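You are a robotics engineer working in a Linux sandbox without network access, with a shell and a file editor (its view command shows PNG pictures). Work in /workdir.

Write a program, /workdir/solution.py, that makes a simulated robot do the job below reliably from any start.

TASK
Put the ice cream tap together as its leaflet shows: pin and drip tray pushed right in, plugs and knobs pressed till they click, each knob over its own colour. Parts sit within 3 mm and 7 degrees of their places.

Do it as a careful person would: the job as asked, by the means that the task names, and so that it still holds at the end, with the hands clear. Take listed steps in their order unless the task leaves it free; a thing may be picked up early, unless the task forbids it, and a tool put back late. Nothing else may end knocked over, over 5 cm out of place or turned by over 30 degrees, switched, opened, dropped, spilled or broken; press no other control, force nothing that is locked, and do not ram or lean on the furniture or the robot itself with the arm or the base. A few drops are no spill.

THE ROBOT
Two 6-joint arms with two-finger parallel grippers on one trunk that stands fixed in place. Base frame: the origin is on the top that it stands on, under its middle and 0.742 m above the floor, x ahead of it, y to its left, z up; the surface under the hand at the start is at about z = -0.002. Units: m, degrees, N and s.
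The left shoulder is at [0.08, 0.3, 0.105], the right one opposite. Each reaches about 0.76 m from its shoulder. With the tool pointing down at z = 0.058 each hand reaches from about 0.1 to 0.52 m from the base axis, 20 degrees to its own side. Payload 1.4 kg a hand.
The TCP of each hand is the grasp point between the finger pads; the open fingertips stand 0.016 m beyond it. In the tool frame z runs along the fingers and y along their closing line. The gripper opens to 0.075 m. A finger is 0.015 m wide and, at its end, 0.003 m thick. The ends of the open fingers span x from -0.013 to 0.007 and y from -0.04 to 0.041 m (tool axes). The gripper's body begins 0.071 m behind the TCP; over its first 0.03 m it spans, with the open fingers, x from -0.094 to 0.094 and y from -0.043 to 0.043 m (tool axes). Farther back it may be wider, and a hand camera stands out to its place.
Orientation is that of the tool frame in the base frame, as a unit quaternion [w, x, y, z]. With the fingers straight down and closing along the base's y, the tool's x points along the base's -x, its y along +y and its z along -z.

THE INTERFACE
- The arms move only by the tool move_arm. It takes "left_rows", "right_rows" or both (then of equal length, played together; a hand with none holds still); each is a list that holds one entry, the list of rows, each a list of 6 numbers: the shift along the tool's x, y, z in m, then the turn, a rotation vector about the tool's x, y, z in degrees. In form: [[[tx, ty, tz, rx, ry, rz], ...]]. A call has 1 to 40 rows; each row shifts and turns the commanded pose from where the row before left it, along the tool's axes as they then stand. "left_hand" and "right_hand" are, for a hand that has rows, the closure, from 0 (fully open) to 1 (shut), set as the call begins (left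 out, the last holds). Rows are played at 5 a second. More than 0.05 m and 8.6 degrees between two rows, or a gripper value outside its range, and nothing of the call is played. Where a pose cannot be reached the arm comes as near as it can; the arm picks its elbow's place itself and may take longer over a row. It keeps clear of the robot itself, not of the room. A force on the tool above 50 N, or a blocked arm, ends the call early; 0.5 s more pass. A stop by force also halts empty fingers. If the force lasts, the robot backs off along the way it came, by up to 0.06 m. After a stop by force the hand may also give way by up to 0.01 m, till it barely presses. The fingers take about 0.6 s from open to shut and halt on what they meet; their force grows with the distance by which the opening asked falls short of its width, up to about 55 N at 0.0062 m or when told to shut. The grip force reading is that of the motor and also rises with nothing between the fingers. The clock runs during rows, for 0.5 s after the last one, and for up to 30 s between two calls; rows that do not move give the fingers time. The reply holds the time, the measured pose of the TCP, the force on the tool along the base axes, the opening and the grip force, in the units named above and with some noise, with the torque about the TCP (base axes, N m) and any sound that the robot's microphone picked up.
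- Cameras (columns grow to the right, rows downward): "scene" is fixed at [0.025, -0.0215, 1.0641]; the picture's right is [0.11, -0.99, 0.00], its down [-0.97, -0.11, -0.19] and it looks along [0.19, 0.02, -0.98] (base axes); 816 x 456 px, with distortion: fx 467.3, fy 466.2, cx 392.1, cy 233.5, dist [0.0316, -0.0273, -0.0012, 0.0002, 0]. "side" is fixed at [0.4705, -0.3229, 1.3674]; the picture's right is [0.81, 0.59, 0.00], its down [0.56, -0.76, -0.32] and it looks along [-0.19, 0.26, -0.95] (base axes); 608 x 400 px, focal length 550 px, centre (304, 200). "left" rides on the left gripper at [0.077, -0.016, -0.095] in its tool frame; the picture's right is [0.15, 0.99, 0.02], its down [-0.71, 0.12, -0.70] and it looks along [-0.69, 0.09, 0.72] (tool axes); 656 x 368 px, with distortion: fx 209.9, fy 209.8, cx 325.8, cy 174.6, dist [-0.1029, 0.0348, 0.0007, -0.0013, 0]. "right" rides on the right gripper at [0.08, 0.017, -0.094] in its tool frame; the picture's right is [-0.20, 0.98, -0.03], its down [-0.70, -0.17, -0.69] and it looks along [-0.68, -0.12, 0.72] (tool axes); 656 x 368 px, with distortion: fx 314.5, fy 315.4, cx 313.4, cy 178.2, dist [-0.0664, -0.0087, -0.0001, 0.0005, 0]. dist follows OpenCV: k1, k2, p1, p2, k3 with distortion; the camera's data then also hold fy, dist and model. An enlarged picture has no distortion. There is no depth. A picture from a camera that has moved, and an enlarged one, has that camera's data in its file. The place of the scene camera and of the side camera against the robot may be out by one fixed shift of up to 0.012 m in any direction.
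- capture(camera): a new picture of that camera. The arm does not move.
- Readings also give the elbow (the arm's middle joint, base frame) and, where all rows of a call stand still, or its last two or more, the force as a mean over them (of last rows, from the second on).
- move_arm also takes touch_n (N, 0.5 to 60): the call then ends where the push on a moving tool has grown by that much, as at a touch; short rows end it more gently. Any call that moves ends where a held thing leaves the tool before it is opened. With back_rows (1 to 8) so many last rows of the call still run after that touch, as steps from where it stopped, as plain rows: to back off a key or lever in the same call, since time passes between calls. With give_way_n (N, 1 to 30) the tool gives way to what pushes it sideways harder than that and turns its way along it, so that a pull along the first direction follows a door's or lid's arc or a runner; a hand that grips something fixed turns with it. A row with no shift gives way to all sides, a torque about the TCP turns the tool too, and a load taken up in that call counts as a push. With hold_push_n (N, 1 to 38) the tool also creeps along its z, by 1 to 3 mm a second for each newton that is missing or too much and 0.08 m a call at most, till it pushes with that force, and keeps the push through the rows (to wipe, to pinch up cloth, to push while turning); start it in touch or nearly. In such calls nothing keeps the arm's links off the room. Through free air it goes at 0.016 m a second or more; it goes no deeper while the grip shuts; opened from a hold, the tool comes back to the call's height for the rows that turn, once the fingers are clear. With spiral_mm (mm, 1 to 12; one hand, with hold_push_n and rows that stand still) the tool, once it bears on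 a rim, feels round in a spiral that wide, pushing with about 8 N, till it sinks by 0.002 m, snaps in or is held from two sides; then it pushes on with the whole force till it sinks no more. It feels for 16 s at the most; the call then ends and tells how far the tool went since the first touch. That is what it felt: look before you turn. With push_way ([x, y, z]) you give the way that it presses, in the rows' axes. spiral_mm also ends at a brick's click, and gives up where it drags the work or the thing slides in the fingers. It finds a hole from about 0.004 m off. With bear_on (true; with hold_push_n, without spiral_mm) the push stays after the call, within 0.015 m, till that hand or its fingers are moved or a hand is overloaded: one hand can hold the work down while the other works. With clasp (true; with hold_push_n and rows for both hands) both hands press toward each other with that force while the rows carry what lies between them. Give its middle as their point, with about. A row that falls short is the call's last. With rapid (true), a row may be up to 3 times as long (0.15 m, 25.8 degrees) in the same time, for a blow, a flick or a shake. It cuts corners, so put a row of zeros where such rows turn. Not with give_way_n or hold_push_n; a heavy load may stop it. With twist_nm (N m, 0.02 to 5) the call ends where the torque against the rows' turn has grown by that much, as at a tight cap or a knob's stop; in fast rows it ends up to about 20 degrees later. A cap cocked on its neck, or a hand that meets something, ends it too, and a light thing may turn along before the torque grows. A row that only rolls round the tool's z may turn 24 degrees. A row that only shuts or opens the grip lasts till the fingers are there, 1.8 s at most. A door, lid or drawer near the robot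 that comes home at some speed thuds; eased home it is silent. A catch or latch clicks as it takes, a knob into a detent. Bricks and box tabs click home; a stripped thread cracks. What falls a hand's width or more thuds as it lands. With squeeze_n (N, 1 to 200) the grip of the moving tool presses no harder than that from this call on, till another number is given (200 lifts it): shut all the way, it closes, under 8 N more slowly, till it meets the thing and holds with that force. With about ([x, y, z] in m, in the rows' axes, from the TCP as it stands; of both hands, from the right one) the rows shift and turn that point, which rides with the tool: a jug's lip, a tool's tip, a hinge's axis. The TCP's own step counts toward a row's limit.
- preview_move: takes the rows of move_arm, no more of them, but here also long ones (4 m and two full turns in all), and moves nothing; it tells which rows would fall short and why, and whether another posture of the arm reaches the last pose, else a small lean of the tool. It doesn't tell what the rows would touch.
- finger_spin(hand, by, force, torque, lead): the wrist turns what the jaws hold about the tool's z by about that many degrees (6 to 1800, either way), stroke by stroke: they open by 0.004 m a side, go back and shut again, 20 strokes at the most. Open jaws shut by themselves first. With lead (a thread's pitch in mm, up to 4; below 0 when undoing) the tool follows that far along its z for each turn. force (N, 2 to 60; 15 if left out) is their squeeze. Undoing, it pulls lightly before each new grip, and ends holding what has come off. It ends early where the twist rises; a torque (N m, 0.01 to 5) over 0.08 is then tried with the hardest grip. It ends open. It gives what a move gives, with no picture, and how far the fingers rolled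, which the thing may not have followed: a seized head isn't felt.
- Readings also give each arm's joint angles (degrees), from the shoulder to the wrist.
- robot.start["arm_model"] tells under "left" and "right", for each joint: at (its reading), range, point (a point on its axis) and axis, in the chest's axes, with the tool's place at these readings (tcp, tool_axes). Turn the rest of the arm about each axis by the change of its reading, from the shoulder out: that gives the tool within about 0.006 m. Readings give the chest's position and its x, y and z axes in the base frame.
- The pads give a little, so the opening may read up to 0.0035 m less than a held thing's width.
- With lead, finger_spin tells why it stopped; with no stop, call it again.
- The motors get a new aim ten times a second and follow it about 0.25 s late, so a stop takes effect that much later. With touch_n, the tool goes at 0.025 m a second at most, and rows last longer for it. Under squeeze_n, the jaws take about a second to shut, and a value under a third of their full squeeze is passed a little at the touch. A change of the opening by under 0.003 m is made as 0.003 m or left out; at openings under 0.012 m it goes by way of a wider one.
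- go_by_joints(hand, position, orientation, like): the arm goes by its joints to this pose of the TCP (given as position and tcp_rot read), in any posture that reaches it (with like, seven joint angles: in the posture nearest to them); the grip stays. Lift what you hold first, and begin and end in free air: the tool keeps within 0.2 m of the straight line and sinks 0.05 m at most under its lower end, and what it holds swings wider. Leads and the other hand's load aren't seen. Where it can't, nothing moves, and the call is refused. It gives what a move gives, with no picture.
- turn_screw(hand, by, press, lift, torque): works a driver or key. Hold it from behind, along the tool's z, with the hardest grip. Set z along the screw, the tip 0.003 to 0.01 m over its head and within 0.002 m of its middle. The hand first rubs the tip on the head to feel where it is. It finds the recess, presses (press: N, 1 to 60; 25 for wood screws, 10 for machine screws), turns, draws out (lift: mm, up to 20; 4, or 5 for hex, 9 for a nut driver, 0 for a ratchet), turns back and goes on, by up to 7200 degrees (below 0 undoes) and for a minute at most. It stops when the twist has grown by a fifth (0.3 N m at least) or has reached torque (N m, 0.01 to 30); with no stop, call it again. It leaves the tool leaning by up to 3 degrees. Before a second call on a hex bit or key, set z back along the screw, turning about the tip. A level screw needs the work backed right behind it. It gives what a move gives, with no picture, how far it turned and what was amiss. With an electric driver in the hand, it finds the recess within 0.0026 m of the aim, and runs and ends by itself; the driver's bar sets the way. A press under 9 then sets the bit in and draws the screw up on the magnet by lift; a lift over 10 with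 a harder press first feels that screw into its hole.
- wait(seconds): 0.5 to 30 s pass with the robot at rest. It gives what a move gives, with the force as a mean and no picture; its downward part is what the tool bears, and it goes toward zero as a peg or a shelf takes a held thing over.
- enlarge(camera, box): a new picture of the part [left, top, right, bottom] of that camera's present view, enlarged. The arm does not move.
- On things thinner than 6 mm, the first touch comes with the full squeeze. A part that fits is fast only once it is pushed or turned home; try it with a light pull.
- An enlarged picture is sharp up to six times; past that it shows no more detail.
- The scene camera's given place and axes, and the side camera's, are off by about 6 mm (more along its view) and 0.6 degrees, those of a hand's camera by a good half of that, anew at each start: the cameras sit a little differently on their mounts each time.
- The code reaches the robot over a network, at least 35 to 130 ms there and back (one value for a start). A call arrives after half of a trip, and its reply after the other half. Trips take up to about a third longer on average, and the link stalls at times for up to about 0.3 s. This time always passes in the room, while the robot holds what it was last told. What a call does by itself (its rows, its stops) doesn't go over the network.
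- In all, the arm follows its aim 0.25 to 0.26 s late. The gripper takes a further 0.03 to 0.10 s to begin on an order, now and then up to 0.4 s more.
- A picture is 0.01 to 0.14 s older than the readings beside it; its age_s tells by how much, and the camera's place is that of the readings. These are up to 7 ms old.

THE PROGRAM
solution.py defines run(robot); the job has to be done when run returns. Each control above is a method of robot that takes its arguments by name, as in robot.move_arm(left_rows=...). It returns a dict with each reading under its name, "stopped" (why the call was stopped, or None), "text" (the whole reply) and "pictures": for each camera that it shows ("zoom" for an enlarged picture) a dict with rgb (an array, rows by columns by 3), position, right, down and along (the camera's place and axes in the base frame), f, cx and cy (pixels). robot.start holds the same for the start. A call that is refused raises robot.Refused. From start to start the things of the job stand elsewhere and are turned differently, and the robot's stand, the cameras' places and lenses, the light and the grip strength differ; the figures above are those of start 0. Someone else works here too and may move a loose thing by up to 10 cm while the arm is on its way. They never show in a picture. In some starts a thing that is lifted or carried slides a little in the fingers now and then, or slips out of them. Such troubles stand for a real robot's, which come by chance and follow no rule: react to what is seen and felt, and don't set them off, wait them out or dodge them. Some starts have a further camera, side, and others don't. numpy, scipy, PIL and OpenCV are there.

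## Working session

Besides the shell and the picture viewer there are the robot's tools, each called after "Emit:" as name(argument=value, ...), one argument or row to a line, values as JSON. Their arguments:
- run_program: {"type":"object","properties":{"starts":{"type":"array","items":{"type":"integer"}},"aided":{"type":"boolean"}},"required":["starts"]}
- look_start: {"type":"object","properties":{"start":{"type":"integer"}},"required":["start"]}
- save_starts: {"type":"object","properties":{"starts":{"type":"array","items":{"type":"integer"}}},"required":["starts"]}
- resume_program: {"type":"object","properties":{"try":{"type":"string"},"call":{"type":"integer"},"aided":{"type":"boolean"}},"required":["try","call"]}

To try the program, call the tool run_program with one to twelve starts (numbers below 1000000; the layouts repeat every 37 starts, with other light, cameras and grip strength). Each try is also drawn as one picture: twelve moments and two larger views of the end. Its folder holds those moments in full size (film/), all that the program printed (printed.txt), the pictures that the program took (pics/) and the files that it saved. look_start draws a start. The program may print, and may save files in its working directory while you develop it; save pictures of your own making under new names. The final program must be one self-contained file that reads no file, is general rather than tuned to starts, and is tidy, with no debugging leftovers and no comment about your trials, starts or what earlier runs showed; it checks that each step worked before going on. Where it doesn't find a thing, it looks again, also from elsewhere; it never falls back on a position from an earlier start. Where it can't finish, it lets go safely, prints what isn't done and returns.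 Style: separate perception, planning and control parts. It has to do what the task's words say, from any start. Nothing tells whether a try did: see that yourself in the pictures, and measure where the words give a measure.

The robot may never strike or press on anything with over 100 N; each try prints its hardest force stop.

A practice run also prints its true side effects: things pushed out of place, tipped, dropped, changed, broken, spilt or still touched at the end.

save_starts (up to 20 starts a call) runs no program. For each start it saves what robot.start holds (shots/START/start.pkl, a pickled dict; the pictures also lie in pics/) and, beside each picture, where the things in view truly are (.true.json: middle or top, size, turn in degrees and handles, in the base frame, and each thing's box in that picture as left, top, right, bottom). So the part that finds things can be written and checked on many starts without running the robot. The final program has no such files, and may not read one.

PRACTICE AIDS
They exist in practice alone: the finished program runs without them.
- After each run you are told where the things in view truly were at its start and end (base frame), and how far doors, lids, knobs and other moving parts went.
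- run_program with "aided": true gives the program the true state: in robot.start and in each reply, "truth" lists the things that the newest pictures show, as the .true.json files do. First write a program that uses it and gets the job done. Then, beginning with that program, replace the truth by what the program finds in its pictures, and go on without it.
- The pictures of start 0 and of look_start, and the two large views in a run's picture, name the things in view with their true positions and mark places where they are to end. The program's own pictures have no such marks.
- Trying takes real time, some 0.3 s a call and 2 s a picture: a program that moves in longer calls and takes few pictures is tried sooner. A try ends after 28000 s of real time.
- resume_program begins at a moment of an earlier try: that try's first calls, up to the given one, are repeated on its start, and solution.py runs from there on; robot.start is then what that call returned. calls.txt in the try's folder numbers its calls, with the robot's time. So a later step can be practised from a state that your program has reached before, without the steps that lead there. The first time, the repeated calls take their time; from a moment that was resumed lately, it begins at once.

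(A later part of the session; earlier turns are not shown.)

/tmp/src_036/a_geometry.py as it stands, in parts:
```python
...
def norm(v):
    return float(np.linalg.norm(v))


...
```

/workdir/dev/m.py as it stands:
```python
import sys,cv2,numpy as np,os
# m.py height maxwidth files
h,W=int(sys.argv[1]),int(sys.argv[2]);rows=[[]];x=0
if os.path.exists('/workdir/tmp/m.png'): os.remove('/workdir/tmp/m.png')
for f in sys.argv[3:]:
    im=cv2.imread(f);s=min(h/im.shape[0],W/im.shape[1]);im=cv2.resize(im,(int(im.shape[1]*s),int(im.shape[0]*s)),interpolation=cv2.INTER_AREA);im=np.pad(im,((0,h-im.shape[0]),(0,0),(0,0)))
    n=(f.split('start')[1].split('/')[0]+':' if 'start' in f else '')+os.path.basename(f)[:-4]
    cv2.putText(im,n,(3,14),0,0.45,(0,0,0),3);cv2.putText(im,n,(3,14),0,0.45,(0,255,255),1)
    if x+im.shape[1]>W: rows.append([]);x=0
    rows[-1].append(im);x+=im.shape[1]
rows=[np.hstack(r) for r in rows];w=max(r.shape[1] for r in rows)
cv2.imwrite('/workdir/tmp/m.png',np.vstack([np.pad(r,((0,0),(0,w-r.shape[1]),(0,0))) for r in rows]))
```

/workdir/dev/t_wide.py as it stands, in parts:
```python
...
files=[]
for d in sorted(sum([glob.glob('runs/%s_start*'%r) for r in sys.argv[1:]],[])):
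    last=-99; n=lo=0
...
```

Emit:
run_program(
  starts=[32,33,34,35,36,160,161,162,163,164,165,166],
)

```text
start 32: the program ran to its end; ended at 1512 s after 993 calls; force stops 0; side effects: none; picture: runs/036_start32/film.png
truly, at the start (base frame, m): draw valve middle [0.244, 0.215, 0.037], turned 45.0 degrees; draw lever middle [0.306, -0.148, 0.027], turned 72.0 degrees; draw valve middle [0.253, 0.097, 0.037], turned 50.0 degrees; draw lever middle [0.14, 0.172, 0.027], turned 141.0 degrees; draw valve middle [0.169, 0.005, 0.037], turned -90.0 degrees; draw lever middle [0.414, -0.181, 0.027], turned 134.0 degrees; pivot pin middle [0.316, -0.23, 0.003], turned 177.0 degrees; drip tray middle [0.134, -0.123, 0.006], turned 107.0 degrees; lever knob middle [0.361, 0.162, 0.013], turned 115.0 degrees; lever knob middle [0.465, 0.182, 0.008], turned 93.0 degrees; lever knob middle [0.414, 0.246, 0.008], turned 23.0 degrees; bleed plug middle [0.416, 0.196, 0.006], turned 163.0 degrees; bleed plug middle [0.268, 0.159, 0.015], turned 83.0 degrees; thumb nut middle [0.237, -0.389, 0.103], turned -99.0 degrees; pump roller middle [0.23, -0.29, 0.009], turned 59.0 degrees; rinse jet middle [0.353, 0.368, 0.006], turned 50.0 degrees
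truly, at the end (base frame, m): draw valve middle [0.366, 0.032, 0.095], turned 34.0 degrees; draw lever middle [0.333, -0.068, 0.133], turned -95.0 degrees; draw valve middle [0.357, -0.071, 0.095], turned 32.0 degrees; draw lever middle [0.338, -0.017, 0.133], turned -95.0 degrees; draw valve middle [0.362, -0.02, 0.095], turned -141.0 degrees; draw lever middle [0.343, 0.034, 0.133], turned -95.0 degrees; pivot pin middle [0.33, -0.031, 0.112], turned -95.0 degrees; drip tray middle [0.323, -0.014, 0.014], turned -95.0 degrees; lever knob middle [0.336, 0.034, 0.172], turned 73.0 degrees; lever knob middle [0.331, -0.017, 0.172], turned 144.0 degrees; lever knob middle [0.326, -0.068, 0.172], turned 157.0 degrees; bleed plug middle [0.404, 0.028, 0.101], turned 85.0 degrees; bleed plug middle [0.394, -0.074, 0.101], turned 33.0 degrees; thumb nut middle [0.237, -0.389, 0.103], turned -99.0 degrees; pump cover middle [0.227, -0.45, 0.076], turned -99.0 degrees; thumb nut middle [0.218, -0.511, 0.103], turned -99.0 degrees
The tap is put together.

start 33: the program ran to its end; ended at 1509 s after 954 calls; force stops 0; side effects: none; picture: runs/036_start33/film.png
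truly, at the start (base frame, m): draw valve middle [0.146, 0.024, 0.033], turned 119.0 degrees; draw lever middle [0.201, 0.254, 0.022], turned -172.0 degrees; draw valve middle [0.224, 0.066, 0.033], turned -13.0 degrees; draw lever middle [0.484, 0.08, 0.022], turned 160.0 degrees; draw valve middle [0.393, 0.157, 0.033], turned -155.0 degrees; draw lever middle [0.336, -0.168, 0.022], turned 113.0 degrees; pivot pin middle [0.389, -0.202, -0.003], turned -163.0 degrees; drip tray middle [0.179, -0.193, 0.001], turned 78.0 degrees; lever knob middle [0.334, 0.132, 0.003], turned -108.0 degrees; lever knob middle [0.475, 0.237, 0.003], turned 143.0 degrees; lever knob middle [0.313, 0.19, 0.003], turned -109.0 degrees; bleed plug middle [0.296, 0.308, 0.001], turned -178.0 degrees; bleed plug middle [0.378, 0.248, 0.001], turned 47.0 degrees; sump filter middle [0.42, 0.359, 0.019], turned 113.0 degrees; spindle nut middle [0.329, 0.373, 0.001], turned 130.0 degrees; rinse jet middle [0.403, 0.424, 0.0], turned 97.0 degrees
truly, at the end (base frame, m): draw valve middle [0.385, -0.013, 0.095], turned 59.0 degrees; draw lever middle [0.355, 0.041, 0.136], turned -86.0 degrees; draw valve middle [0.388, -0.067, 0.095], turned -79.0 degrees; draw lever middle [0.358, -0.015, 0.136], turned -86.0 degrees; draw valve middle [0.381, 0.042, 0.095], turned -108.0 degrees; draw lever middle [0.363, -0.07, 0.136], turned -86.0 degrees; pivot pin middle [0.352, -0.029, 0.113], turned -86.0 degrees; drip tray middle [0.342, -0.015, 0.009], turned 94.0 degrees; lever knob middle [0.348, 0.04, 0.176], turned 180.0 degrees; lever knob middle [0.351, -0.015, 0.176], turned -160.0 degrees; lever knob middle [0.355, -0.07, 0.176], turned 154.0 degrees; bleed plug middle [0.428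, -0.065, 0.101], turned -66.0 degrees; bleed plug middle [0.42, 0.045, 0.101], turned 80.0 degrees; thumb nut middle [0.265, -0.415, 0.093], turned -88.0 degrees; pump cover middle [0.267, -0.474, 0.067], turned -88.0 degrees; roller retainer middle [0.273, -0.474, 0.068], turned -88.0 degrees
The tap is put together.

start 34: the program ran to its end; ended at 1536 s after 1024 calls; force stops 0; side effects: none; picture: runs/036_start34/film.png
truly, at the start (base frame, m): draw valve middle [0.123, -0.093, 0.038], turned 92.0 degrees; draw lever middle [0.256, -0.27, 0.027], turned 44.0 degrees; draw valve middle [0.199, 0.226, 0.038], turned 166.0 degrees; draw lever middle [0.151, 0.036, 0.027], turned 90.0 degrees; draw valve middle [0.254, 0.058, 0.038], turned 20.0 degrees; draw lever middle [0.401, -0.188, 0.027], turned 125.0 degrees; pivot pin middle [0.392, -0.245, 0.001], turned -166.0 degrees; drip tray middle [0.241, -0.074, 0.004], turned -84.0 degrees; lever knob middle [0.176, 0.086, 0.007], turned -25.0 degrees; lever knob middle [0.388, 0.159, 0.007], turned 145.0 degrees; lever knob middle [0.47, 0.131, 0.007], turned -164.0 degrees; bleed plug middle [0.321, 0.142, 0.005], turned 20.0 degrees; bleed plug middle [0.285, 0.228, 0.005], turned 169.0 degrees; sump filter middle [0.443, 0.306, 0.02], turned 116.0 degrees; spindle nut middle [0.368, 0.296, 0.004], turned 134.0 degrees; rinse jet middle [0.375, 0.388, 0.003], turned 69.0 degrees
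truly, at the end (base frame, m): draw valve middle [0.393, -0.032, 0.101], turned 42.0 degrees; draw lever middle [0.366, -0.033, 0.142], turned -88.0 degrees; draw valve middle [0.391, 0.024, 0.101], turned 156.0 degrees; draw lever middle [0.368, -0.088, 0.142], turned -88.0 degrees; draw valve middle [0.394, -0.087, 0.101], turned -50.0 degrees; draw lever middle [0.364, 0.024, 0.142], turned -88.0 degrees; pivot pin middle [0.359, -0.047, 0.119], turned -88.0 degrees; drip tray middle [0.35, -0.035, 0.013], turned -88.0 degrees; lever knob middle [0.357, 0.023, 0.184], turned 121.0 degrees; lever knob middle [0.359, -0.033, 0.184], turned -162.0 degrees; lever knob middle [0.36, -0.088, 0.184], turned -73.0 degrees; bleed plug middle [0.431, 0.025, 0.107], turned 77.0 degrees; bleed plug middle [0.434, -0.086, 0.107], turned -77.0 degrees; thumb nut middle [0.307, -0.417, 0.095], turned -80.0 degrees; pump cover middle [0.317, -0.475, 0.069], turned -80.0 degrees; roller retainer middle [0.322, -0.474, 0.07], turned -80.0 degrees
The tap is put together.

start 35: the program ran to its end; ended at 1799 s after 1123 calls; force stops 0; side effects: none; picture: runs/036_start35/film.png
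truly, at the start (base frame, m): draw valve middle [0.118, 0.15, 0.034], turned -68.0 degrees; draw lever middle [0.153, 0.023, 0.023], turned 174.0 degrees; draw valve middle [0.187, -0.242, 0.034], turned -26.0 degrees; draw lever middle [0.321, -0.206, 0.023], turned -92.0 degrees; draw valve middle [0.202, 0.125, 0.034], turned -1.0 degrees; draw lever middle [0.368, -0.321, 0.023], turned -135.0 degrees; pivot pin middle [0.361, -0.244, -0.002], turned -163.0 degrees; drip tray middle [0.155, -0.113, 0.001], turned -24.0 degrees; lever knob middle [0.338, 0.177, 0.004], turned -29.0 degrees; lever knob middle [0.412, 0.131, 0.004], turned -48.0 degrees; lever knob middle [0.229, 0.019, 0.004], turned 23.0 degrees; bleed plug middle [0.387, 0.272, 0.001], turned -144.0 degrees; bleed plug middle [0.412, 0.204, 0.001], turned 42.0 degrees; sump filter middle [0.364, 0.341, 0.019], turned 97.0 degrees; rinse jet middle [0.384, 0.405, 0.0], turned 109.0 degrees; pump roller middle [0.279, -0.317, 0.003], turned 103.0 degrees
truly, at the end (base frame, m): draw valve middle [0.37, 0.023, 0.096], turned -176.0 degrees; draw lever middle [0.344, 0.02, 0.137], turned -84.0 degrees; draw valve middle [0.381, -0.087, 0.096], turned -10.0 degrees; draw lever middle [0.355, -0.089, 0.137], turned -84.0 degrees; draw valve middle [0.375, -0.032, 0.096], turned -89.0 degrees; draw lever middle [0.35, -0.035, 0.137], turned -84.0 degrees; pivot pin middle [0.344, -0.05, 0.115], turned -84.0 degrees; drip tray middle [0.334, -0.035, 0.009], turned 96.0 degrees; lever knob middle [0.337, 0.019, 0.178], turned 96.0 degrees; lever knob middle [0.342, -0.036, 0.178], turned 167.0 degrees; lever knob middle [0.348, -0.09, 0.178], turned 166.0 degrees; bleed plug middle [0.421, -0.082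, 0.103], turned -87.0 degrees; bleed plug middle [0.41, 0.027, 0.103], turned 70.0 degrees; thumb nut middle [0.271, -0.417, 0.097], turned -90.0 degrees; pump cover middle [0.271, -0.478, 0.07], turned -90.0 degrees; roller retainer middle [0.277, -0.478, 0.071], turned -90.0 degrees
Setback: the plug is not seen in the fingers
The tap is put together.

start 36: the program ran to its end; ended at 1556 s after 1072 calls; force stops 0; side effects: none; picture: runs/036_start36/film.png
truly, at the start (base frame, m): draw valve middle [0.174, -0.058, 0.042], turned 127.0 degrees; draw lever middle [0.258, -0.445, 0.031], turned -163.0 degrees; draw valve middle [0.481, -0.122, 0.042], turned -116.0 degrees; draw lever middle [0.482, -0.203, 0.031], turned -154.0 degrees; draw valve middle [0.103, -0.01, 0.042], turned 142.0 degrees; draw lever middle [0.165, -0.136, 0.031], turned 89.0 degrees; pivot pin middle [0.362, -0.346, 0.005], turned 176.0 degrees; drip tray middle [0.236, -0.105, 0.009], turned -93.0 degrees; lever knob middle [0.251, 0.092, 0.011], turned 149.0 degrees; lever knob middle [0.36, 0.073, 0.011], turned -108.0 degrees; lever knob middle [0.403, -0.002, 0.011], turned 179.0 degrees; bleed plug middle [0.381, 0.142, 0.009], turned 172.0 degrees; bleed plug middle [0.333, 0.139, 0.009], turned 88.0 degrees; rinse jet middle [0.389, 0.249, 0.008], turned 85.0 degrees; rinse arm middle [0.411, 0.344, 0.009], turned 165.0 degrees; rinse jet middle [0.446, 0.259, 0.008], turned 82.0 degrees
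truly, at the end (base frame, m): draw valve middle [0.377, -0.2, 0.104], turned 60.0 degrees; draw lever middle [0.355, -0.142, 0.146], turned -94.0 degrees; draw valve middle [0.381, -0.144, 0.104], turned -90.0 degrees; draw lever middle [0.35, -0.198, 0.146], turned -95.0 degrees; draw valve middle [0.385, -0.089, 0.104], turned -29.0 degrees; draw lever middle [0.359, -0.087, 0.146], turned -95.0 degrees; pivot pin middle [0.346, -0.157, 0.123], turned -95.0 degrees; drip tray middle [0.339, -0.139, 0.017], turned -95.0 degrees; lever knob middle [0.351, -0.087, 0.187], turned -169.0 degrees; lever knob middle [0.348, -0.142, 0.187], turned 144.0 degrees; lever knob middle [0.343, -0.197, 0.187], turned 91.0 degrees; bleed plug middle [0.416, -0.203, 0.111], turned -118.0 degrees; bleed plug middle [0.426, -0.093, 0.111], turned 95.0 degrees; thumb nut middle [0.225, -0.525, 0.099], turned -80.0 degrees; pump cover middle [0.236, -0.583, 0.073], turned -80.0 degrees; pump roller middle [0.181, -0.384, 0.01], turned 76.0 degrees
The tap is put together.

start 160: the program ran to its end; ended at 2364 s after 1342 calls; force stops 0; side effects: none; picture: runs/036_start160/film.png
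truly, at the start (base frame, m): draw valve middle [0.307, 0.234, 0.038], turned -111.0 degrees; draw lever middle [0.366, -0.393, 0.027], turned -48.0 degrees; draw valve middle [0.501, -0.194, 0.038], turned 45.0 degrees; draw lever middle [0.319, 0.09, 0.027], turned 28.0 degrees; draw valve middle [0.514, -0.1, 0.038], turned 21.0 degrees; draw lever middle [0.438, -0.209, 0.027], turned 118.0 degrees; pivot pin middle [0.422, -0.276, 0.001], turned -171.0 degrees; drip tray middle [0.194, -0.043, 0.004], turned 87.0 degrees; lever knob middle [0.426, 0.089, 0.007], turned 159.0 degrees; lever knob middle [0.196, 0.105, 0.007], turned 48.0 degrees; lever knob middle [0.38, 0.172, 0.007], turned -112.0 degrees; bleed plug middle [0.289, 0.177, 0.004], turned 49.0 degrees; bleed plug middle [0.48, 0.248, 0.004], turned 175.0 degrees; sump filter middle [0.405, 0.292, 0.024], turned 141.0 degrees; rinse jet middle [0.426, 0.369, 0.002], turned 132.0 degrees; rinse jet middle [0.342, 0.358, 0.002], turned 62.0 degrees
truly, at the end (base frame, m): draw valve middle [0.411, -0.118, 0.101], turned -174.0 degrees; draw lever middle [0.384, -0.12, 0.143], turned -86.0 degrees; draw valve middle [0.403, -0.006, 0.101], turned 26.0 degrees; draw lever middle [0.377, -0.009, 0.143], turned -86.0 degrees; draw valve middle [0.407, -0.062, 0.101], turned -16.0 degrees; draw lever middle [0.381, -0.064, 0.143], turned -86.0 degrees; pivot pin middle [0.374, -0.08, 0.12], turned -86.0 degrees; drip tray middle [0.364, -0.067, 0.012], turned 94.0 degrees; lever knob middle [0.369, -0.009, 0.184], turned -163.0 degrees; lever knob middle [0.373, -0.064, 0.184], turned 94.0 degrees; lever knob middle [0.377, -0.12, 0.184], turned 154.0 degrees; bleed plug middle [0.443, -0.004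, 0.108], turned 68.0 degrees; bleed plug middle [0.451, -0.115, 0.108], turned 28.0 degrees; thumb nut middle [0.349, -0.472, 0.094], turned -87.0 degrees; pump cover middle [0.352, -0.53, 0.068], turned -87.0 degrees; roller retainer middle [0.358, -0.53, 0.069], turned -87.0 degrees
truly, parts that move: pizza box left side turns from 90 (shut) to 0 (open) degrees: 0 at the start, 0 to 0 on the way, 0 at the end; pizza box left front ear turns from 90 (shut) to 0 (open) degrees: 0 at the start, 0 to 0 on the way, 0 at the end; pizza box inner wall turns from 90 (shut) to 0 (open) degrees: 0 at the start, 0 to 0 on the way, 0 at the end
Setback: a part is not in sight
Setback: the plug is not where it was
Setback: the left arm was stopped: stopped in row 24 (left hand): the held thing left the tool; the commanded pose is now the measured one
The tap is put together.

start 161: the program ran to its end; ended at 2016 s after 1303 calls; force stops 0; side effects: none; picture: runs/036_start161/film.png
truly, at the start (base frame, m): draw valve middle [0.113, -0.023, 0.037], turned 126.0 degrees; draw lever middle [0.101, -0.15, 0.026], turned 137.0 degrees; draw valve middle [0.17, 0.061, 0.037], turned -103.0 degrees; draw lever middle [0.465, 0.069, 0.026], turned 65.0 degrees; draw valve middle [0.231, -0.219, 0.037], turned -70.0 degrees; draw lever middle [0.539, 0.118, 0.026], turned 36.0 degrees; pivot pin middle [0.313, -0.302, 0.001], turned 173.0 degrees; drip tray middle [0.224, -0.061, 0.004], turned -96.0 degrees; lever knob middle [0.483, 0.108, 0.007], turned 178.0 degrees; lever knob middle [0.251, 0.116, 0.007], turned 121.0 degrees; lever knob middle [0.371, 0.107, 0.007], turned 90.0 degrees; bleed plug middle [0.292, 0.195, 0.005], turned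 -89.0 degrees; bleed plug middle [0.37, 0.21, 0.005], turned -136.0 degrees; spindle nut middle [0.356, 0.3, 0.005], turned 92.0 degrees; rinse jet middle [0.398, 0.335, 0.004], turned 103.0 degrees; rinse jet middle [0.444, 0.276, 0.004], turned 126.0 degrees
truly, at the end (base frame, m): draw valve middle [0.372, -0.099, 0.098], turned -19.0 degrees; draw lever middle [0.354, -0.042, 0.138], turned -97.0 degrees; draw valve middle [0.365, -0.152, 0.098], turned 165.0 degrees; draw lever middle [0.347, -0.095, 0.138], turned -97.0 degrees; draw valve middle [0.379, -0.045, 0.098], turned -74.0 degrees; draw lever middle [0.34, -0.149, 0.138], turned -97.0 degrees; pivot pin middle [0.338, -0.109, 0.116], turned -97.0 degrees; drip tray middle [0.331, -0.094, 0.012], turned -97.0 degrees; lever knob middle [0.347, -0.041, 0.179], turned 68.0 degrees; lever knob middle [0.34, -0.094, 0.179], turned -172.0 degrees; lever knob middle [0.333, -0.148, 0.179], turned 126.0 degrees; bleed plug middle [0.404, -0.157, 0.104], turned -78.0 degrees; bleed plug middle [0.418, -0.05, 0.104], turned 82.0 degrees; thumb nut middle [0.217, -0.44, 0.096], turned -122.0 degrees; pump cover middle [0.186, -0.49, 0.07], turned -122.0 degrees; roller retainer middle [0.191, -0.493, 0.071], turned -122.0 degrees
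Setback: the drip tray does not go in
Setback: the drip tray keeps slipping in the fingers
The tap is put together.

start 162: the program ran to its end; ended at 2160 s after 1261 calls; force stops 0; side effects: none; picture: runs/036_start162/film.png
truly, at the start (base frame, m): draw valve middle [0.25, 0.021, 0.038], turned 72.0 degrees; draw lever middle [0.133, 0.155, 0.027], turned -65.0 degrees; draw valve middle [0.294, -0.418, 0.038], turned 11.0 degrees; draw lever middle [0.426, 0.024, 0.027], turned -169.0 degrees; draw valve middle [0.384, -0.309, 0.038], turned 41.0 degrees; draw lever middle [0.378, 0.018, 0.027], turned 17.0 degrees; pivot pin middle [0.425, -0.361, 0.002], turned -166.0 degrees; drip tray middle [0.211, -0.13, 0.006], turned -80.0 degrees; lever knob middle [0.383, 0.102, 0.008], turned -135.0 degrees; lever knob middle [0.141, -0.027, 0.008], turned -32.0 degrees; lever knob middle [0.453, 0.11, 0.008], turned 180.0 degrees; bleed plug middle [0.295, 0.027, 0.006], turned -92.0 degrees; bleed plug middle [0.247, 0.119, 0.006], turned 126.0 degrees; rinse jet middle [0.333, 0.283, 0.005], turned 111.0 degrees; rinse jet middle [0.312, 0.246, 0.005], turned 55.0 degrees; rinse arm middle [0.311, 0.338, 0.007], turned -170.0 degrees
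truly, at the end (base frame, m): draw valve middle [0.423, -0.188, 0.097], turned 31.0 degrees; draw lever middle [0.381, -0.088, 0.137], turned -81.0 degrees; draw valve middle [0.406, -0.083, 0.097], turned 129.0 degrees; draw lever middle [0.39, -0.139, 0.137], turned -82.0 degrees; draw valve middle [0.415, -0.136, 0.097], turned 40.0 degrees; draw lever middle [0.397, -0.191, 0.137], turned -81.0 degrees; pivot pin middle [0.385, -0.154, 0.115], turned -81.0 degrees; drip tray middle [0.374, -0.14, 0.014], turned -81.0 degrees; lever knob middle [0.374, -0.089, 0.177], turned 160.0 degrees; lever knob middle [0.383, -0.14, 0.177], turned 174.0 degrees; lever knob middle [0.391, -0.192, 0.177], turned 162.0 degrees; bleed plug middle [0.445, -0.078, 0.104], turned -52.0 degrees; bleed plug middle [0.461, -0.182, 0.104], turned -177.0 degrees; thumb nut middle [0.314, -0.556, 0.101], turned -80.0 degrees; pump roller middle [0.286, -0.466, 0.008], turned 124.0 degrees; rinse arm middle [0.311, 0.338, 0.007], turned -170.0 degrees
Setback: the plug is not where it was
Setback: the plug cannot be seated as it is held
Setback: the plug cannot be seated as it is held
Setback: the cocoa knob is not where it was
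The tap is put together.

start 163: the program ran to its end; ended at 1503 s after 977 calls; force stops 0; side effects: none; picture: runs/036_start163/film.png
truly, at the start (base frame, m): draw valve middle [0.475, -0.106, 0.035], turned 122.0 degrees; draw lever middle [0.084, -0.171, 0.024], turned 158.0 degrees; draw valve middle [0.197, 0.14, 0.035], turned -40.0 degrees; draw lever middle [0.313, -0.305, 0.024], turned -49.0 degrees; draw valve middle [0.348, 0.123, 0.035], turned 172.0 degrees; draw lever middle [0.202, 0.307, 0.024], turned -79.0 degrees; pivot pin middle [0.349, -0.234, -0.002], turned -165.0 degrees; drip tray middle [0.212, -0.128, 0.002], turned 89.0 degrees; lever knob middle [0.442, 0.123, 0.004], turned -100.0 degrees; lever knob middle [0.37, 0.167, 0.004], turned -106.0 degrees; lever knob middle [0.195, 0.075, 0.004], turned -139.0 degrees; bleed plug middle [0.29, 0.27, 0.002], turned 146.0 degrees; bleed plug middle [0.377, 0.275, 0.002], turned 2.0 degrees; sump filter middle [0.476, 0.307, 0.022], turned 106.0 degrees; spindle nut middle [0.333, 0.33, 0.002], turned 132.0 degrees; rinse jet middle [0.446, 0.391, 0.001], turned 78.0 degrees
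truly, at the end (base frame, m): draw valve middle [0.374, -0.095, 0.099], turned 90.0 degrees; draw lever middle [0.348, -0.094, 0.141], turned -92.0 degrees; draw valve middle [0.376, -0.039, 0.099], turned -94.0 degrees; draw lever middle [0.35, -0.038, 0.141], turned -92.0 degrees; draw valve middle [0.378, 0.017, 0.099], turned -123.0 degrees; draw lever middle [0.352, 0.018, 0.141], turned -92.0 degrees; pivot pin middle [0.342, -0.053, 0.118], turned -92.0 degrees; drip tray middle [0.333, -0.036, 0.01], turned 88.0 degrees; lever knob middle [0.345, 0.019, 0.182], turned 147.0 degrees; lever knob middle [0.343, -0.038, 0.182], turned 149.0 degrees; lever knob middle [0.34, -0.094, 0.182], turned 163.0 degrees; bleed plug middle [0.415, -0.097, 0.105], turned -161.0 degrees; bleed plug middle [0.419, 0.016, 0.105], turned 70.0 degrees; thumb nut middle [0.191, -0.416, 0.095], turned -100.0 degrees; pump cover middle [0.18, -0.475, 0.068], turned -100.0 degrees; roller retainer middle [0.186, -0.477, 0.069], turned -100.0 degrees
The tap is put together.

start 164: the program ran to its end; ended at 1924 s after 1102 calls; force stops 0; side effects: none; picture: runs/036_start164/film.png
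truly, at the start (base frame, m): draw valve middle [0.266, -0.206, 0.034], turned -91.0 degrees; draw lever middle [0.16, 0.126, 0.023], turned 91.0 degrees; draw valve middle [0.229, 0.081, 0.034], turned 169.0 degrees; draw lever middle [0.382, 0.096, 0.023], turned 27.0 degrees; draw valve middle [0.28, 0.213, 0.034], turned 106.0 degrees; draw lever middle [0.159, -0.229, 0.023], turned 134.0 degrees; pivot pin middle [0.299, -0.25, 0.0], turned 169.0 degrees; drip tray middle [0.151, -0.099, 0.003], turned -114.0 degrees; lever knob middle [0.294, 0.161, 0.005], turned -104.0 degrees; lever knob middle [0.246, 0.152, 0.009], turned 94.0 degrees; lever knob middle [0.379, 0.161, 0.005], turned -179.0 degrees; bleed plug middle [0.355, 0.255, 0.003], turned -95.0 degrees; bleed plug middle [0.419, 0.258, 0.003], turned -21.0 degrees; spindle nut middle [0.353, 0.342, 0.003], turned 74.0 degrees; sump filter middle [0.476, 0.355, 0.022], turned 96.0 degrees; rinse jet middle [0.391, 0.415, 0.003], turned 40.0 degrees
truly, at the end (base frame, m): draw valve middle [0.345, -0.096, 0.091], turned -98.0 degrees; draw lever middle [0.328, -0.042, 0.129], turned -98.0 degrees; draw valve middle [0.352, -0.045, 0.091], turned 82.0 degrees; draw lever middle [0.335, 0.009, 0.129], turned -98.0 degrees; draw valve middle [0.359, 0.006, 0.091], turned 93.0 degrees; draw lever middle [0.32, -0.093, 0.129], turned -98.0 degrees; pivot pin middle [0.319, -0.055, 0.108], turned -98.0 degrees; drip tray middle [0.313, -0.04, 0.01], turned -98.0 degrees; lever knob middle [0.328, 0.01, 0.168], turned 171.0 degrees; lever knob middle [0.321, -0.041, 0.168], turned 48.0 degrees; lever knob middle [0.314, -0.092, 0.168], turned -175.0 degrees; bleed plug middle [0.395, 0.001, 0.097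], turned 66.0 degrees; bleed plug middle [0.381, -0.101, 0.097], turned 68.0 degrees; thumb nut middle [0.192, -0.393, 0.095], turned -89.0 degrees; pump cover middle [0.193, -0.452, 0.069], turned -89.0 degrees; thumb nut middle [0.193, -0.511, 0.095], turned -89.0 degrees
Setback: the right arm did not get where it was sent
Setback: the right arm did not get where it was sent
The tap is put together.

start 165: the program ran to its end; ended at 1452 s after 936 calls; force stops 0; side effects: none; picture: runs/036_start165/film.png
truly, at the start (base frame, m): draw valve middle [0.177, 0.011, 0.031], turned -20.0 degrees; draw lever middle [0.461, 0.008, 0.02], turned -137.0 degrees; draw valve middle [0.487, -0.309, 0.031], turned 65.0 degrees; draw lever middle [0.207, -0.331, 0.02], turned 37.0 degrees; draw valve middle [0.246, -0.121, 0.031], turned 159.0 degrees; draw lever middle [0.396, 0.041, 0.02], turned 50.0 degrees; pivot pin middle [0.359, -0.317, -0.003], turned -160.0 degrees; drip tray middle [0.111, -0.121, 0.0], turned 120.0 degrees; lever knob middle [0.357, 0.105, 0.002], turned -161.0 degrees; lever knob middle [0.444, 0.093, 0.002], turned -164.0 degrees; lever knob middle [0.329, 0.05, 0.002], turned 152.0 degrees; bleed plug middle [0.216, 0.095, 0.0], turned -74.0 degrees; bleed plug middle [0.532, 0.16, 0.0], turned -18.0 degrees; sump filter middle [0.416, 0.269, 0.021], turned 42.0 degrees; ice cream tap middle [0.36, -0.12, 0.053], turned -84.0 degrees; rinse jet middle [0.328, 0.322, 0.0], turned 130.0 degrees
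truly, at the end (base frame, m): draw valve middle [0.379, -0.169, 0.088], turned -73.0 degrees; draw lever middle [0.35, -0.121, 0.126], turned -84.0 degrees; draw valve middle [0.369, -0.068, 0.088], turned 158.0 degrees; draw lever middle [0.355, -0.171, 0.126], turned -84.0 degrees; draw valve middle [0.374, -0.119, 0.088], turned 158.0 degrees; draw lever middle [0.345, -0.07, 0.126], turned -84.0 degrees; pivot pin middle [0.345, -0.135, 0.105], turned -84.0 degrees; drip tray middle [0.335, -0.121, 0.007], turned -84.0 degrees; lever knob middle [0.338, -0.071, 0.164], turned 65.0 degrees; lever knob middle [0.344, -0.122, 0.164], turned -175.0 degrees; lever knob middle [0.349, -0.172, 0.164], turned -131.0 degrees; bleed plug middle [0.416, -0.166, 0.094], turned 100.0 degrees; bleed plug middle [0.406, -0.065, 0.094], turned 64.0 degrees; thumb nut middle [0.257, -0.503, 0.096], turned -100.0 degrees; pump cover middle [0.246, -0.563, 0.069], turned -100.0 degrees; roller retainer middle [0.252, -0.564, 0.07], turned -100.0 degrees
The tap is put together.

start 166: the program ran to its end; ended at 1635 s after 1043 calls; force stops 0; side effects: none; picture: runs/036_start166/film.png
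truly, at the start (base frame, m): draw valve middle [0.138, 0.071, 0.036], turned -16.0 degrees; draw lever middle [0.149, 0.218, 0.025], turned -128.0 degrees; draw valve middle [0.389, -0.164, 0.036], turned -106.0 degrees; draw lever middle [0.484, -0.044, 0.025], turned 118.0 degrees; draw valve middle [0.195, 0.079, 0.036], turned 145.0 degrees; draw lever middle [0.38, 0.151, 0.025], turned 109.0 degrees; pivot pin middle [0.381, -0.224, 0.0], turned -170.0 degrees; drip tray middle [0.227, -0.044, 0.003], turned -83.0 degrees; lever knob middle [0.461, 0.132, 0.006], turned -38.0 degrees; lever knob middle [0.302, 0.156, 0.006], turned -106.0 degrees; lever knob middle [0.233, 0.156, 0.006], turned -155.0 degrees; bleed plug middle [0.376, 0.189, 0.004], turned 19.0 degrees; bleed plug middle [0.464, 0.297, 0.004], turned 51.0 degrees; sump filter middle [0.434, 0.376, 0.023], turned 66.0 degrees; pump roller middle [0.301, -0.345, 0.005], turned 101.0 degrees; spindle nut middle [0.271, 0.286, 0.003], turned 119.0 degrees
truly, at the end (base frame, m): draw valve middle [0.371, 0.037, 0.097], turned 37.0 degrees; draw lever middle [0.35, -0.019, 0.138], turned -85.0 degrees; draw valve middle [0.38, -0.071, 0.097], turned 178.0 degrees; draw lever middle [0.355, -0.074, 0.138], turned -85.0 degrees; draw valve middle [0.376, -0.017, 0.097], turned 134.0 degrees; draw lever middle [0.345, 0.035, 0.138], turned -85.0 degrees; pivot pin middle [0.344, -0.034, 0.116], turned -85.0 degrees; drip tray middle [0.334, -0.021, 0.011], turned -85.0 degrees; lever knob middle [0.337, 0.035, 0.179], turned 159.0 degrees; lever knob middle [0.343, -0.02, 0.179], turned 155.0 degrees; lever knob middle [0.347, -0.074, 0.179], turned 125.0 degrees; bleed plug middle [0.419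, -0.068, 0.104], turned -96.0 degrees; bleed plug middle [0.41, 0.04, 0.104], turned 105.0 degrees; thumb nut middle [0.219, -0.395, 0.095], turned -50.0 degrees; thumb nut middle [0.295, -0.485, 0.095], turned -50.0 degrees; pump cover middle [0.257, -0.44, 0.069], turned -50.0 degrees
The tap is put together.
```

```bash
cd /workdir && cat > dev/ends.py <<'E'
"""each line: start, then x y z (mm) of v l v l v l pin tray k k k p p as the run lists them"""
import sys,numpy as np
HOME={'v':[(0,y,0) for y in (55,0,-55)],'l':[(-25.7,y,40.9) for y in (55,0,-55)],'n':[(-33,-13.7,18.4)],'t':[(-42.5,0,-87.5)],
      'k':[(-33,y,81.9) for y in (55,0,-55)],'p':[(40,y,6.2) for y in (55,-55)]}
for line in open(sys.argv[1]):
    a=line.split(); P=np.array(a[1:],float).reshape(13,3); kinds='vlvlvlntkkkpp'
    V=P[[0,2,4]]; V=V[np.argsort(-V[:,1])]; G=P[11:]; G=G[np.argsort(-G[:,1])]
    src=np.array([55j,0,-55j,40+55j,40-55j]); dst=np.r_[V[:,0]+1j*V[:,1],G[:,0]+1j*G[:,1]]
    (m,c),*_=np.linalg.lstsq(np.c_[src,np.ones(5)],dst,rcond=None); s=abs(m)
    w=(P[:,0]+1j*P[:,1]-c)/(m/s); L=np.c_[w.real,w.imag,P[:,2]-V[:,2].mean()]
    err={}
    for k,p in zip(kinds,L):
        d=min((p-np.array(h)*s for h in HOME[k]),key=np.linalg.norm)
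        if k not in err or np.linalg.norm(d)>np.linalg.norm(err[k]): err[k]=d
    print(a[0].rjust(4),'scale %.3f'%s,' '.join('%s %.1f'%(k,np.linalg.norm(d)) for k,d in err.items()),'tray',err['t'].round(1),'pin',err['n'].round(1))
E
cat > tmp/e036.txt <<'E'
32 366 32 95 333 -68 133 357 -71 95 338 -17 133 362 -20 95 343 34 133 330 -31 112 323 -14 14 336 34 172 331 -17 172 326 -68 172 404 28 101 394 -74 101
33 385 -13 95 355 41 136 388 -67 95 358 -15 136 381 42 95 363 -70 136 352 -29 113 342 -15 9 348 40 176 351 -15 176 355 -70 176 428 -65 101 420 45 101
34 393 -32 101 366 -33 142 391 24 101 368 -88 142 394 -87 101 364 24 142 359 -47 119 350 -35 13 357 23 184 359 -33 184 360 -88 184 431 25 107 434 -86 107
35 370 23 96 344 20 137 381 -87 96 355 -89 137 375 -32 96 350 -35 137 344 -50 115 334 -35 9 337 19 178 342 -36 178 348 -90 178 421 -82 103 410 27 103
36 377 -200 104 355 -142 146 381 -144 104 350 -198 146 385 -89 104 359 -87 146 346 -157 123 339 -139 17 351 -87 187 348 -142 187 343 -197 187 416 -203 111 426 -93 111
160 411 -118 101 384 -120 143 403 -6 101 377 -9 143 407 -62 101 381 -64 143 374 -80 120 364 -67 12 369 -9 184 373 -64 184 377 -120 184 443 -4 108 451 -115 108
161 372 -99 98 354 -42 138 365 -152 98 347 -95 138 379 -45 98 340 -149 138 338 -109 116 331 -94 12 347 -41 179 340 -94 179 333 -148 179 404 -157 104 418 -50 104
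162 423 -188 97 381 -88 137 406 -83 97 390 -139 137 415 -136 97 397 -191 137 385 -154 115 374 -140 14 374 -89 177 383 -140 177 391 -192 177 445 -78 104 461 -182 104
163 374 -95 99 348 -94 141 376 -39 99 350 -38 141 378 17 99 352 18 141 342 -53 118 333 -36 10 345 19 182 343 -38 182 340 -94 182 415 -97 105 419 16 105
164 345 -96 91 328 -42 129 352 -45 91 335 9 129 359 6 91 320 -93 129 319 -55 108 313 -40 10 328 10 168 321 -41 168 314 -92 168 395 1 97 381 -101 97
165 379 -169 88 350 -121 126 369 -68 88 355 -171 126 374 -119 88 345 -70 126 345 -135 105 335 -121 7 338 -71 164 344 -122 164 349 -172 164 416 -166 94 406 -65 94
166 371 37 97 350 -19 138 380 -71 97 355 -74 138 376 -17 97 345 35 138 344 -34 116 334 -21 11 337 35 179 343 -20 179 347 -74 179 419 -68 104 410 40 104
E
python3 dev/ends.py tmp/e036.txt; ls runs/036_start32/pics | tail -8
python3 dev/m.py 260 1800 $(for s in 32 33 34 35 36 160 161 162 163 164 165 166; do ls runs/036_start$s/pics/*_zoom.png | sort -V | tail -2; done)
```

```text
  32 scale 0.936 v 0.6 l 0.7 n 1.5 t 2.4 k 0.7 p 0.4 tray [0.7 2.  0.9] pin [ 0.4 -1.4 -0.2]
  33 scale 0.996 v 0.6 l 1.1 n 0.8 t 1.3 k 0.9 p 0.6 tray [-0.2  0.6  1.2] pin [-0.7 -0.4 -0.3]
  34 scale 1.008 v 0.6 l 1.5 n 1.0 t 2.2 k 0.9 p 0.4 tray [ 0.3 -2.2  0.2] pin [-0.6 -0.6 -0.5]
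  35 scale 1.002 v 0.5 l 0.6 n 1.3 t 1.6 k 1.0 p 1.0 tray [1.  1.1 0.7] pin [-0.1 -1.2  0.6]
  36 scale 1.007 v 0.7 l 1.1 n 1.7 t 2.4 k 1.5 p 0.9 tray [0.6 2.  1.1] pin [-0.5 -1.6  0.5]
 160 scale 1.014 v 0.5 l 1.0 n 1.7 t 1.9 k 0.7 p 0.9 tray [ 0.1 -1.8 -0.3] pin [-0.5 -1.6  0.3]
 161 scale 0.981 v 0.4 l 0.4 n 1.3 t 0.9 k 0.8 p 0.2 tray [ 0.4 -0.7 -0.1] pin [-0.  -1.3 -0.1]
 162 scale 0.963 v 0.8 l 1.9 n 0.6 t 2.5 k 1.8 p 1.2 tray [-0.   2.1  1.2] pin [-0.5 -0.2  0.3]
 163 scale 1.024 v 0.3 l 0.5 n 1.2 t 1.6 k 1.2 p 0.4 tray [0.4 1.5 0.6] pin [ 0.3 -1.2  0.2]
 164 scale 0.932 v 0.4 l 1.0 n 1.6 t 0.9 k 0.8 p 0.6 tray [ 0.7 -0.3  0.6] pin [-0.2 -1.6 -0.2]
 165 scale 0.923 v 0.4 l 0.8 n 0.6 t 1.6 k 1.0 p 0.4 tray [ 0.1  1.6 -0.2] pin [-0.  -0.6  0. ]
 166 scale 0.984 v 0.5 l 1.2 n 1.2 t 0.5 k 2.4 p 0.9 tray [ 0.1 -0.5  0.1] pin [-0.3 -0.8  0.9]
982_zoom.json
982_zoom.png
991_zoom.json
991_zoom.png
994_zoom.json
994_zoom.png
996_zoom.json
996_zoom.png
```

View /workdir/tmp/m.png

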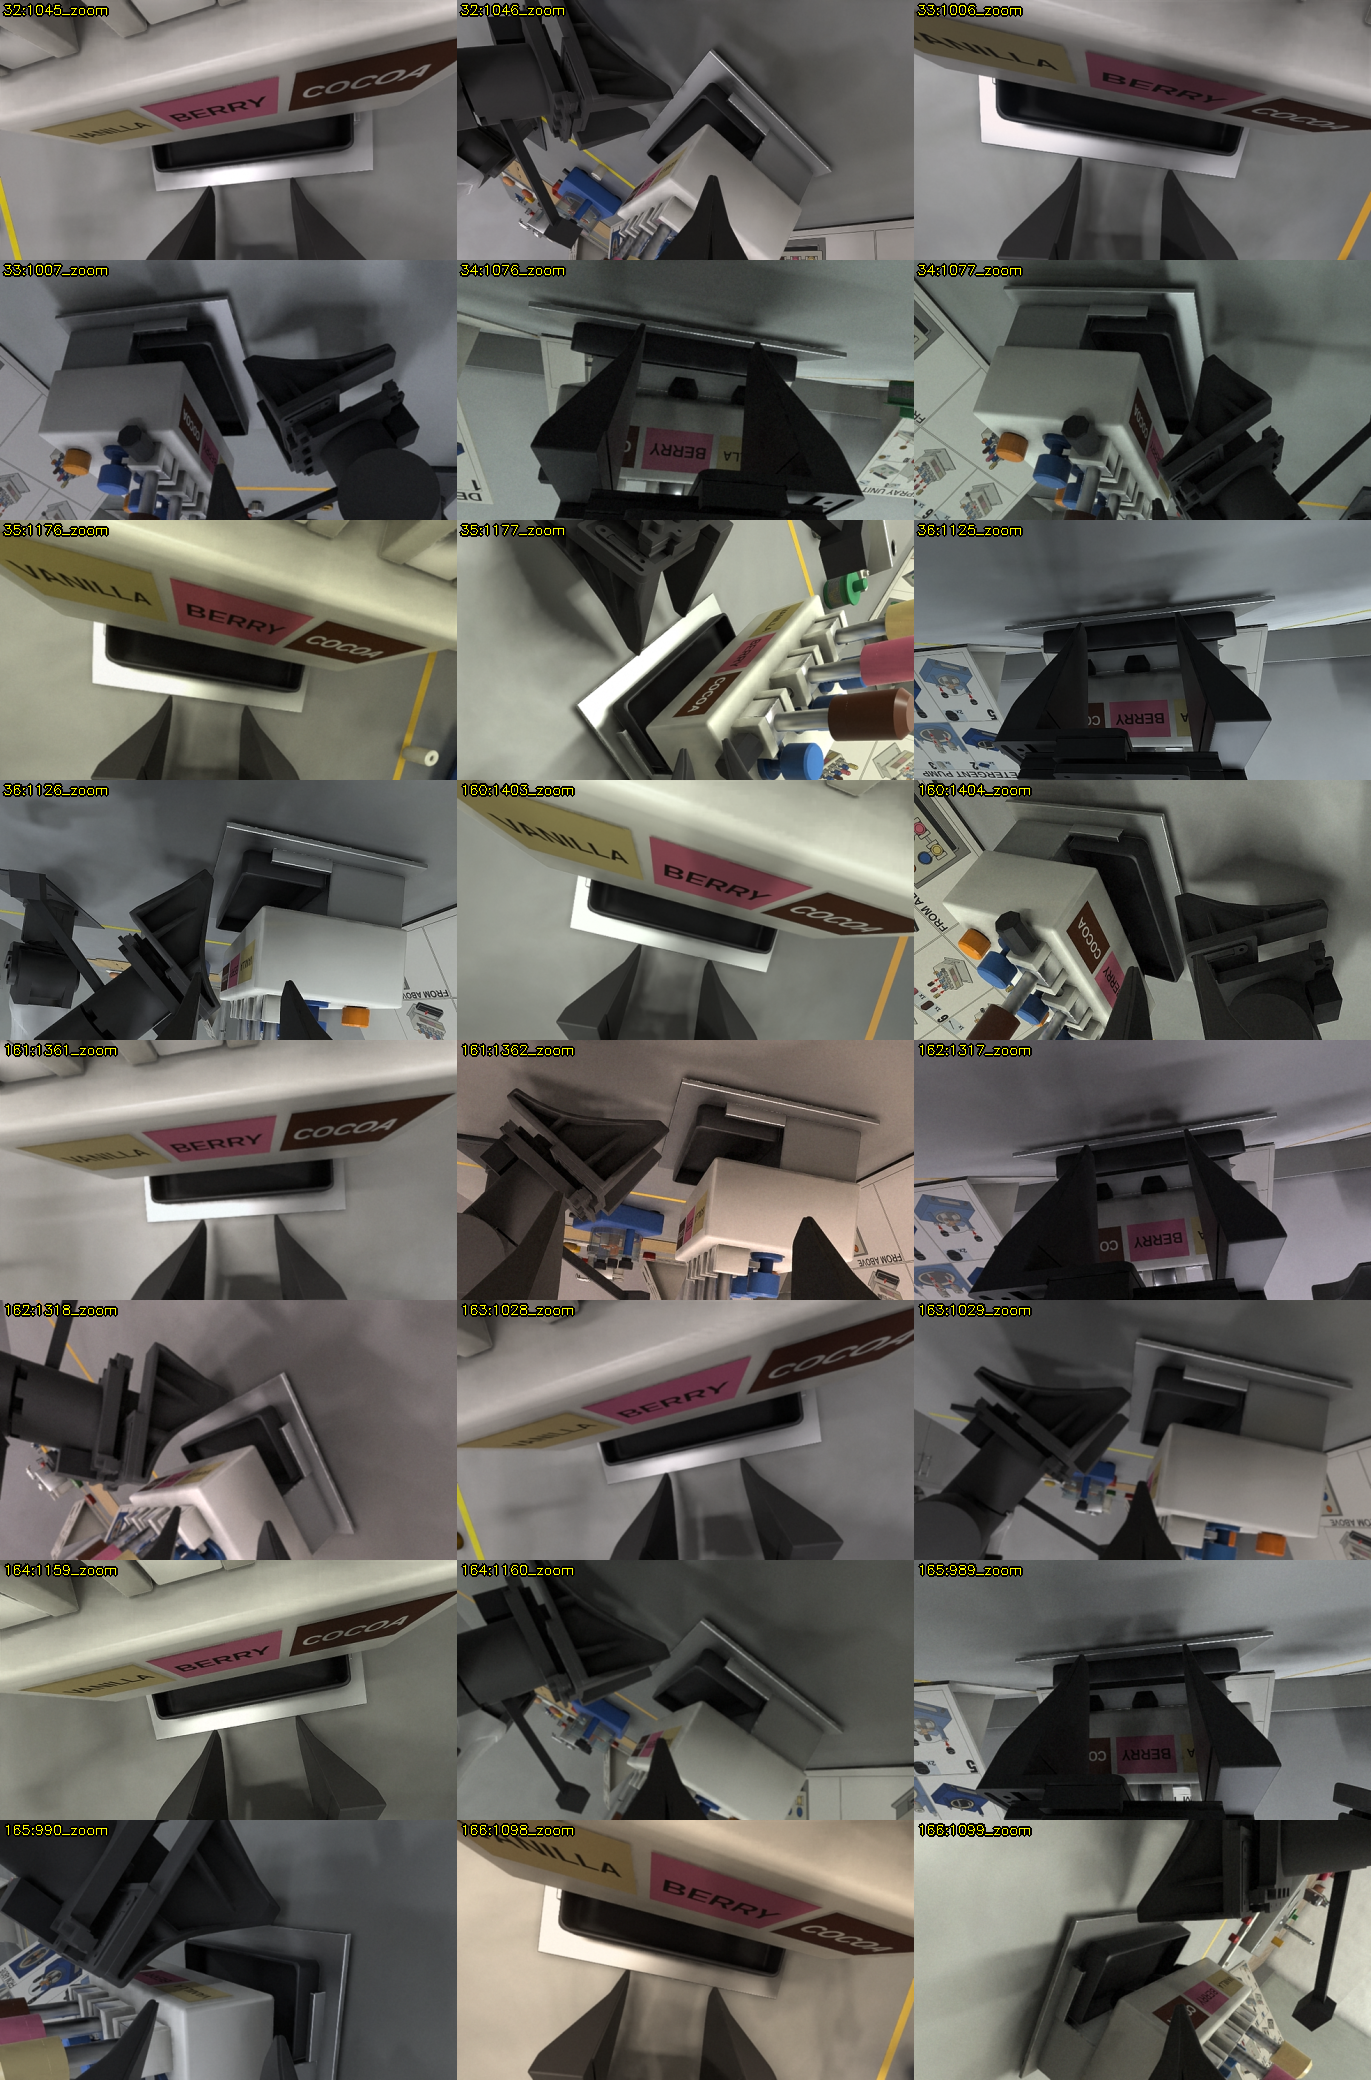

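```bash
cd /workdir && cat > dev/endv.py <<'E'
import sys,glob,cv2,numpy as np
run=sys.argv[1]; tiles=[]
for d in sorted(glob.glob('runs/%s_start*'%run),key=lambda d:int(d.split('start')[1])):
    im=cv2.imread(sorted(glob.glob(d+'/film/*.png'))[-1]); h,w=im.shape[:2]
    c=im[int(.36*h):int(.80*h),int(.42*w):int(.72*w)]; c=cv2.resize(c,(420,347),interpolation=cv2.INTER_CUBIC)
    cv2.putText(c,d.split('start')[1],(5,22),0,.7,(0,255,255),2); tiles.append(c)
while len(tiles)%4: tiles.append(tiles[0]*0)
cv2.imwrite('tmp/m.png',np.vstack([np.hstack(tiles[i:i+4]) for i in range(0,len(tiles),4)]))
E
python3 dev/endv.py 036; head -c 600 runs/036_start164/calls.txt; echo; for s in 32 33 34 35 36 160 161 162 163 164 165 166; do echo $s $(grep -c -i "click\|snap" runs/036_start$s/calls.txt); done
```

```text
1 1.6 s move_arm
2 4.4 s move_arm
3 6.0 s move_arm
4 8.9 s move_arm
5 13.8 s move_arm
6 14.0 s enlarge
7 16.5 s move_arm
8 16.6 s enlarge
9 19.1 s move_arm
10 19.2 s enlarge
11 21.7 s move_arm
12 21.8 s enlarge
13 29.1 s move_arm
14 29.2 s enlarge
15 31.7 s move_arm
16 31.8 s enlarge
17 34.3 s move_arm
18 34.4 s enlarge
19 36.9 s move_arm
20 37.2 s enlarge
21 39.8 s move_arm
22 39.9 s enlarge
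23 44.8 s move_arm
24 49.7 s move_arm
25 49.8 s enlarge
26 52.3 s move_arm
27 52.5 s enlarge
28 55.0 s move_arm
29 55.1 s enlarge
30 57.6 s move_arm
31 57.7 s enlarge
32 65.0 s move_arm
33 65.1 s enlarge

32 0
33 0
34 0
35 0
36 0
160 0
161 0
162 0
163 0
164 0
165 0
166 0
```

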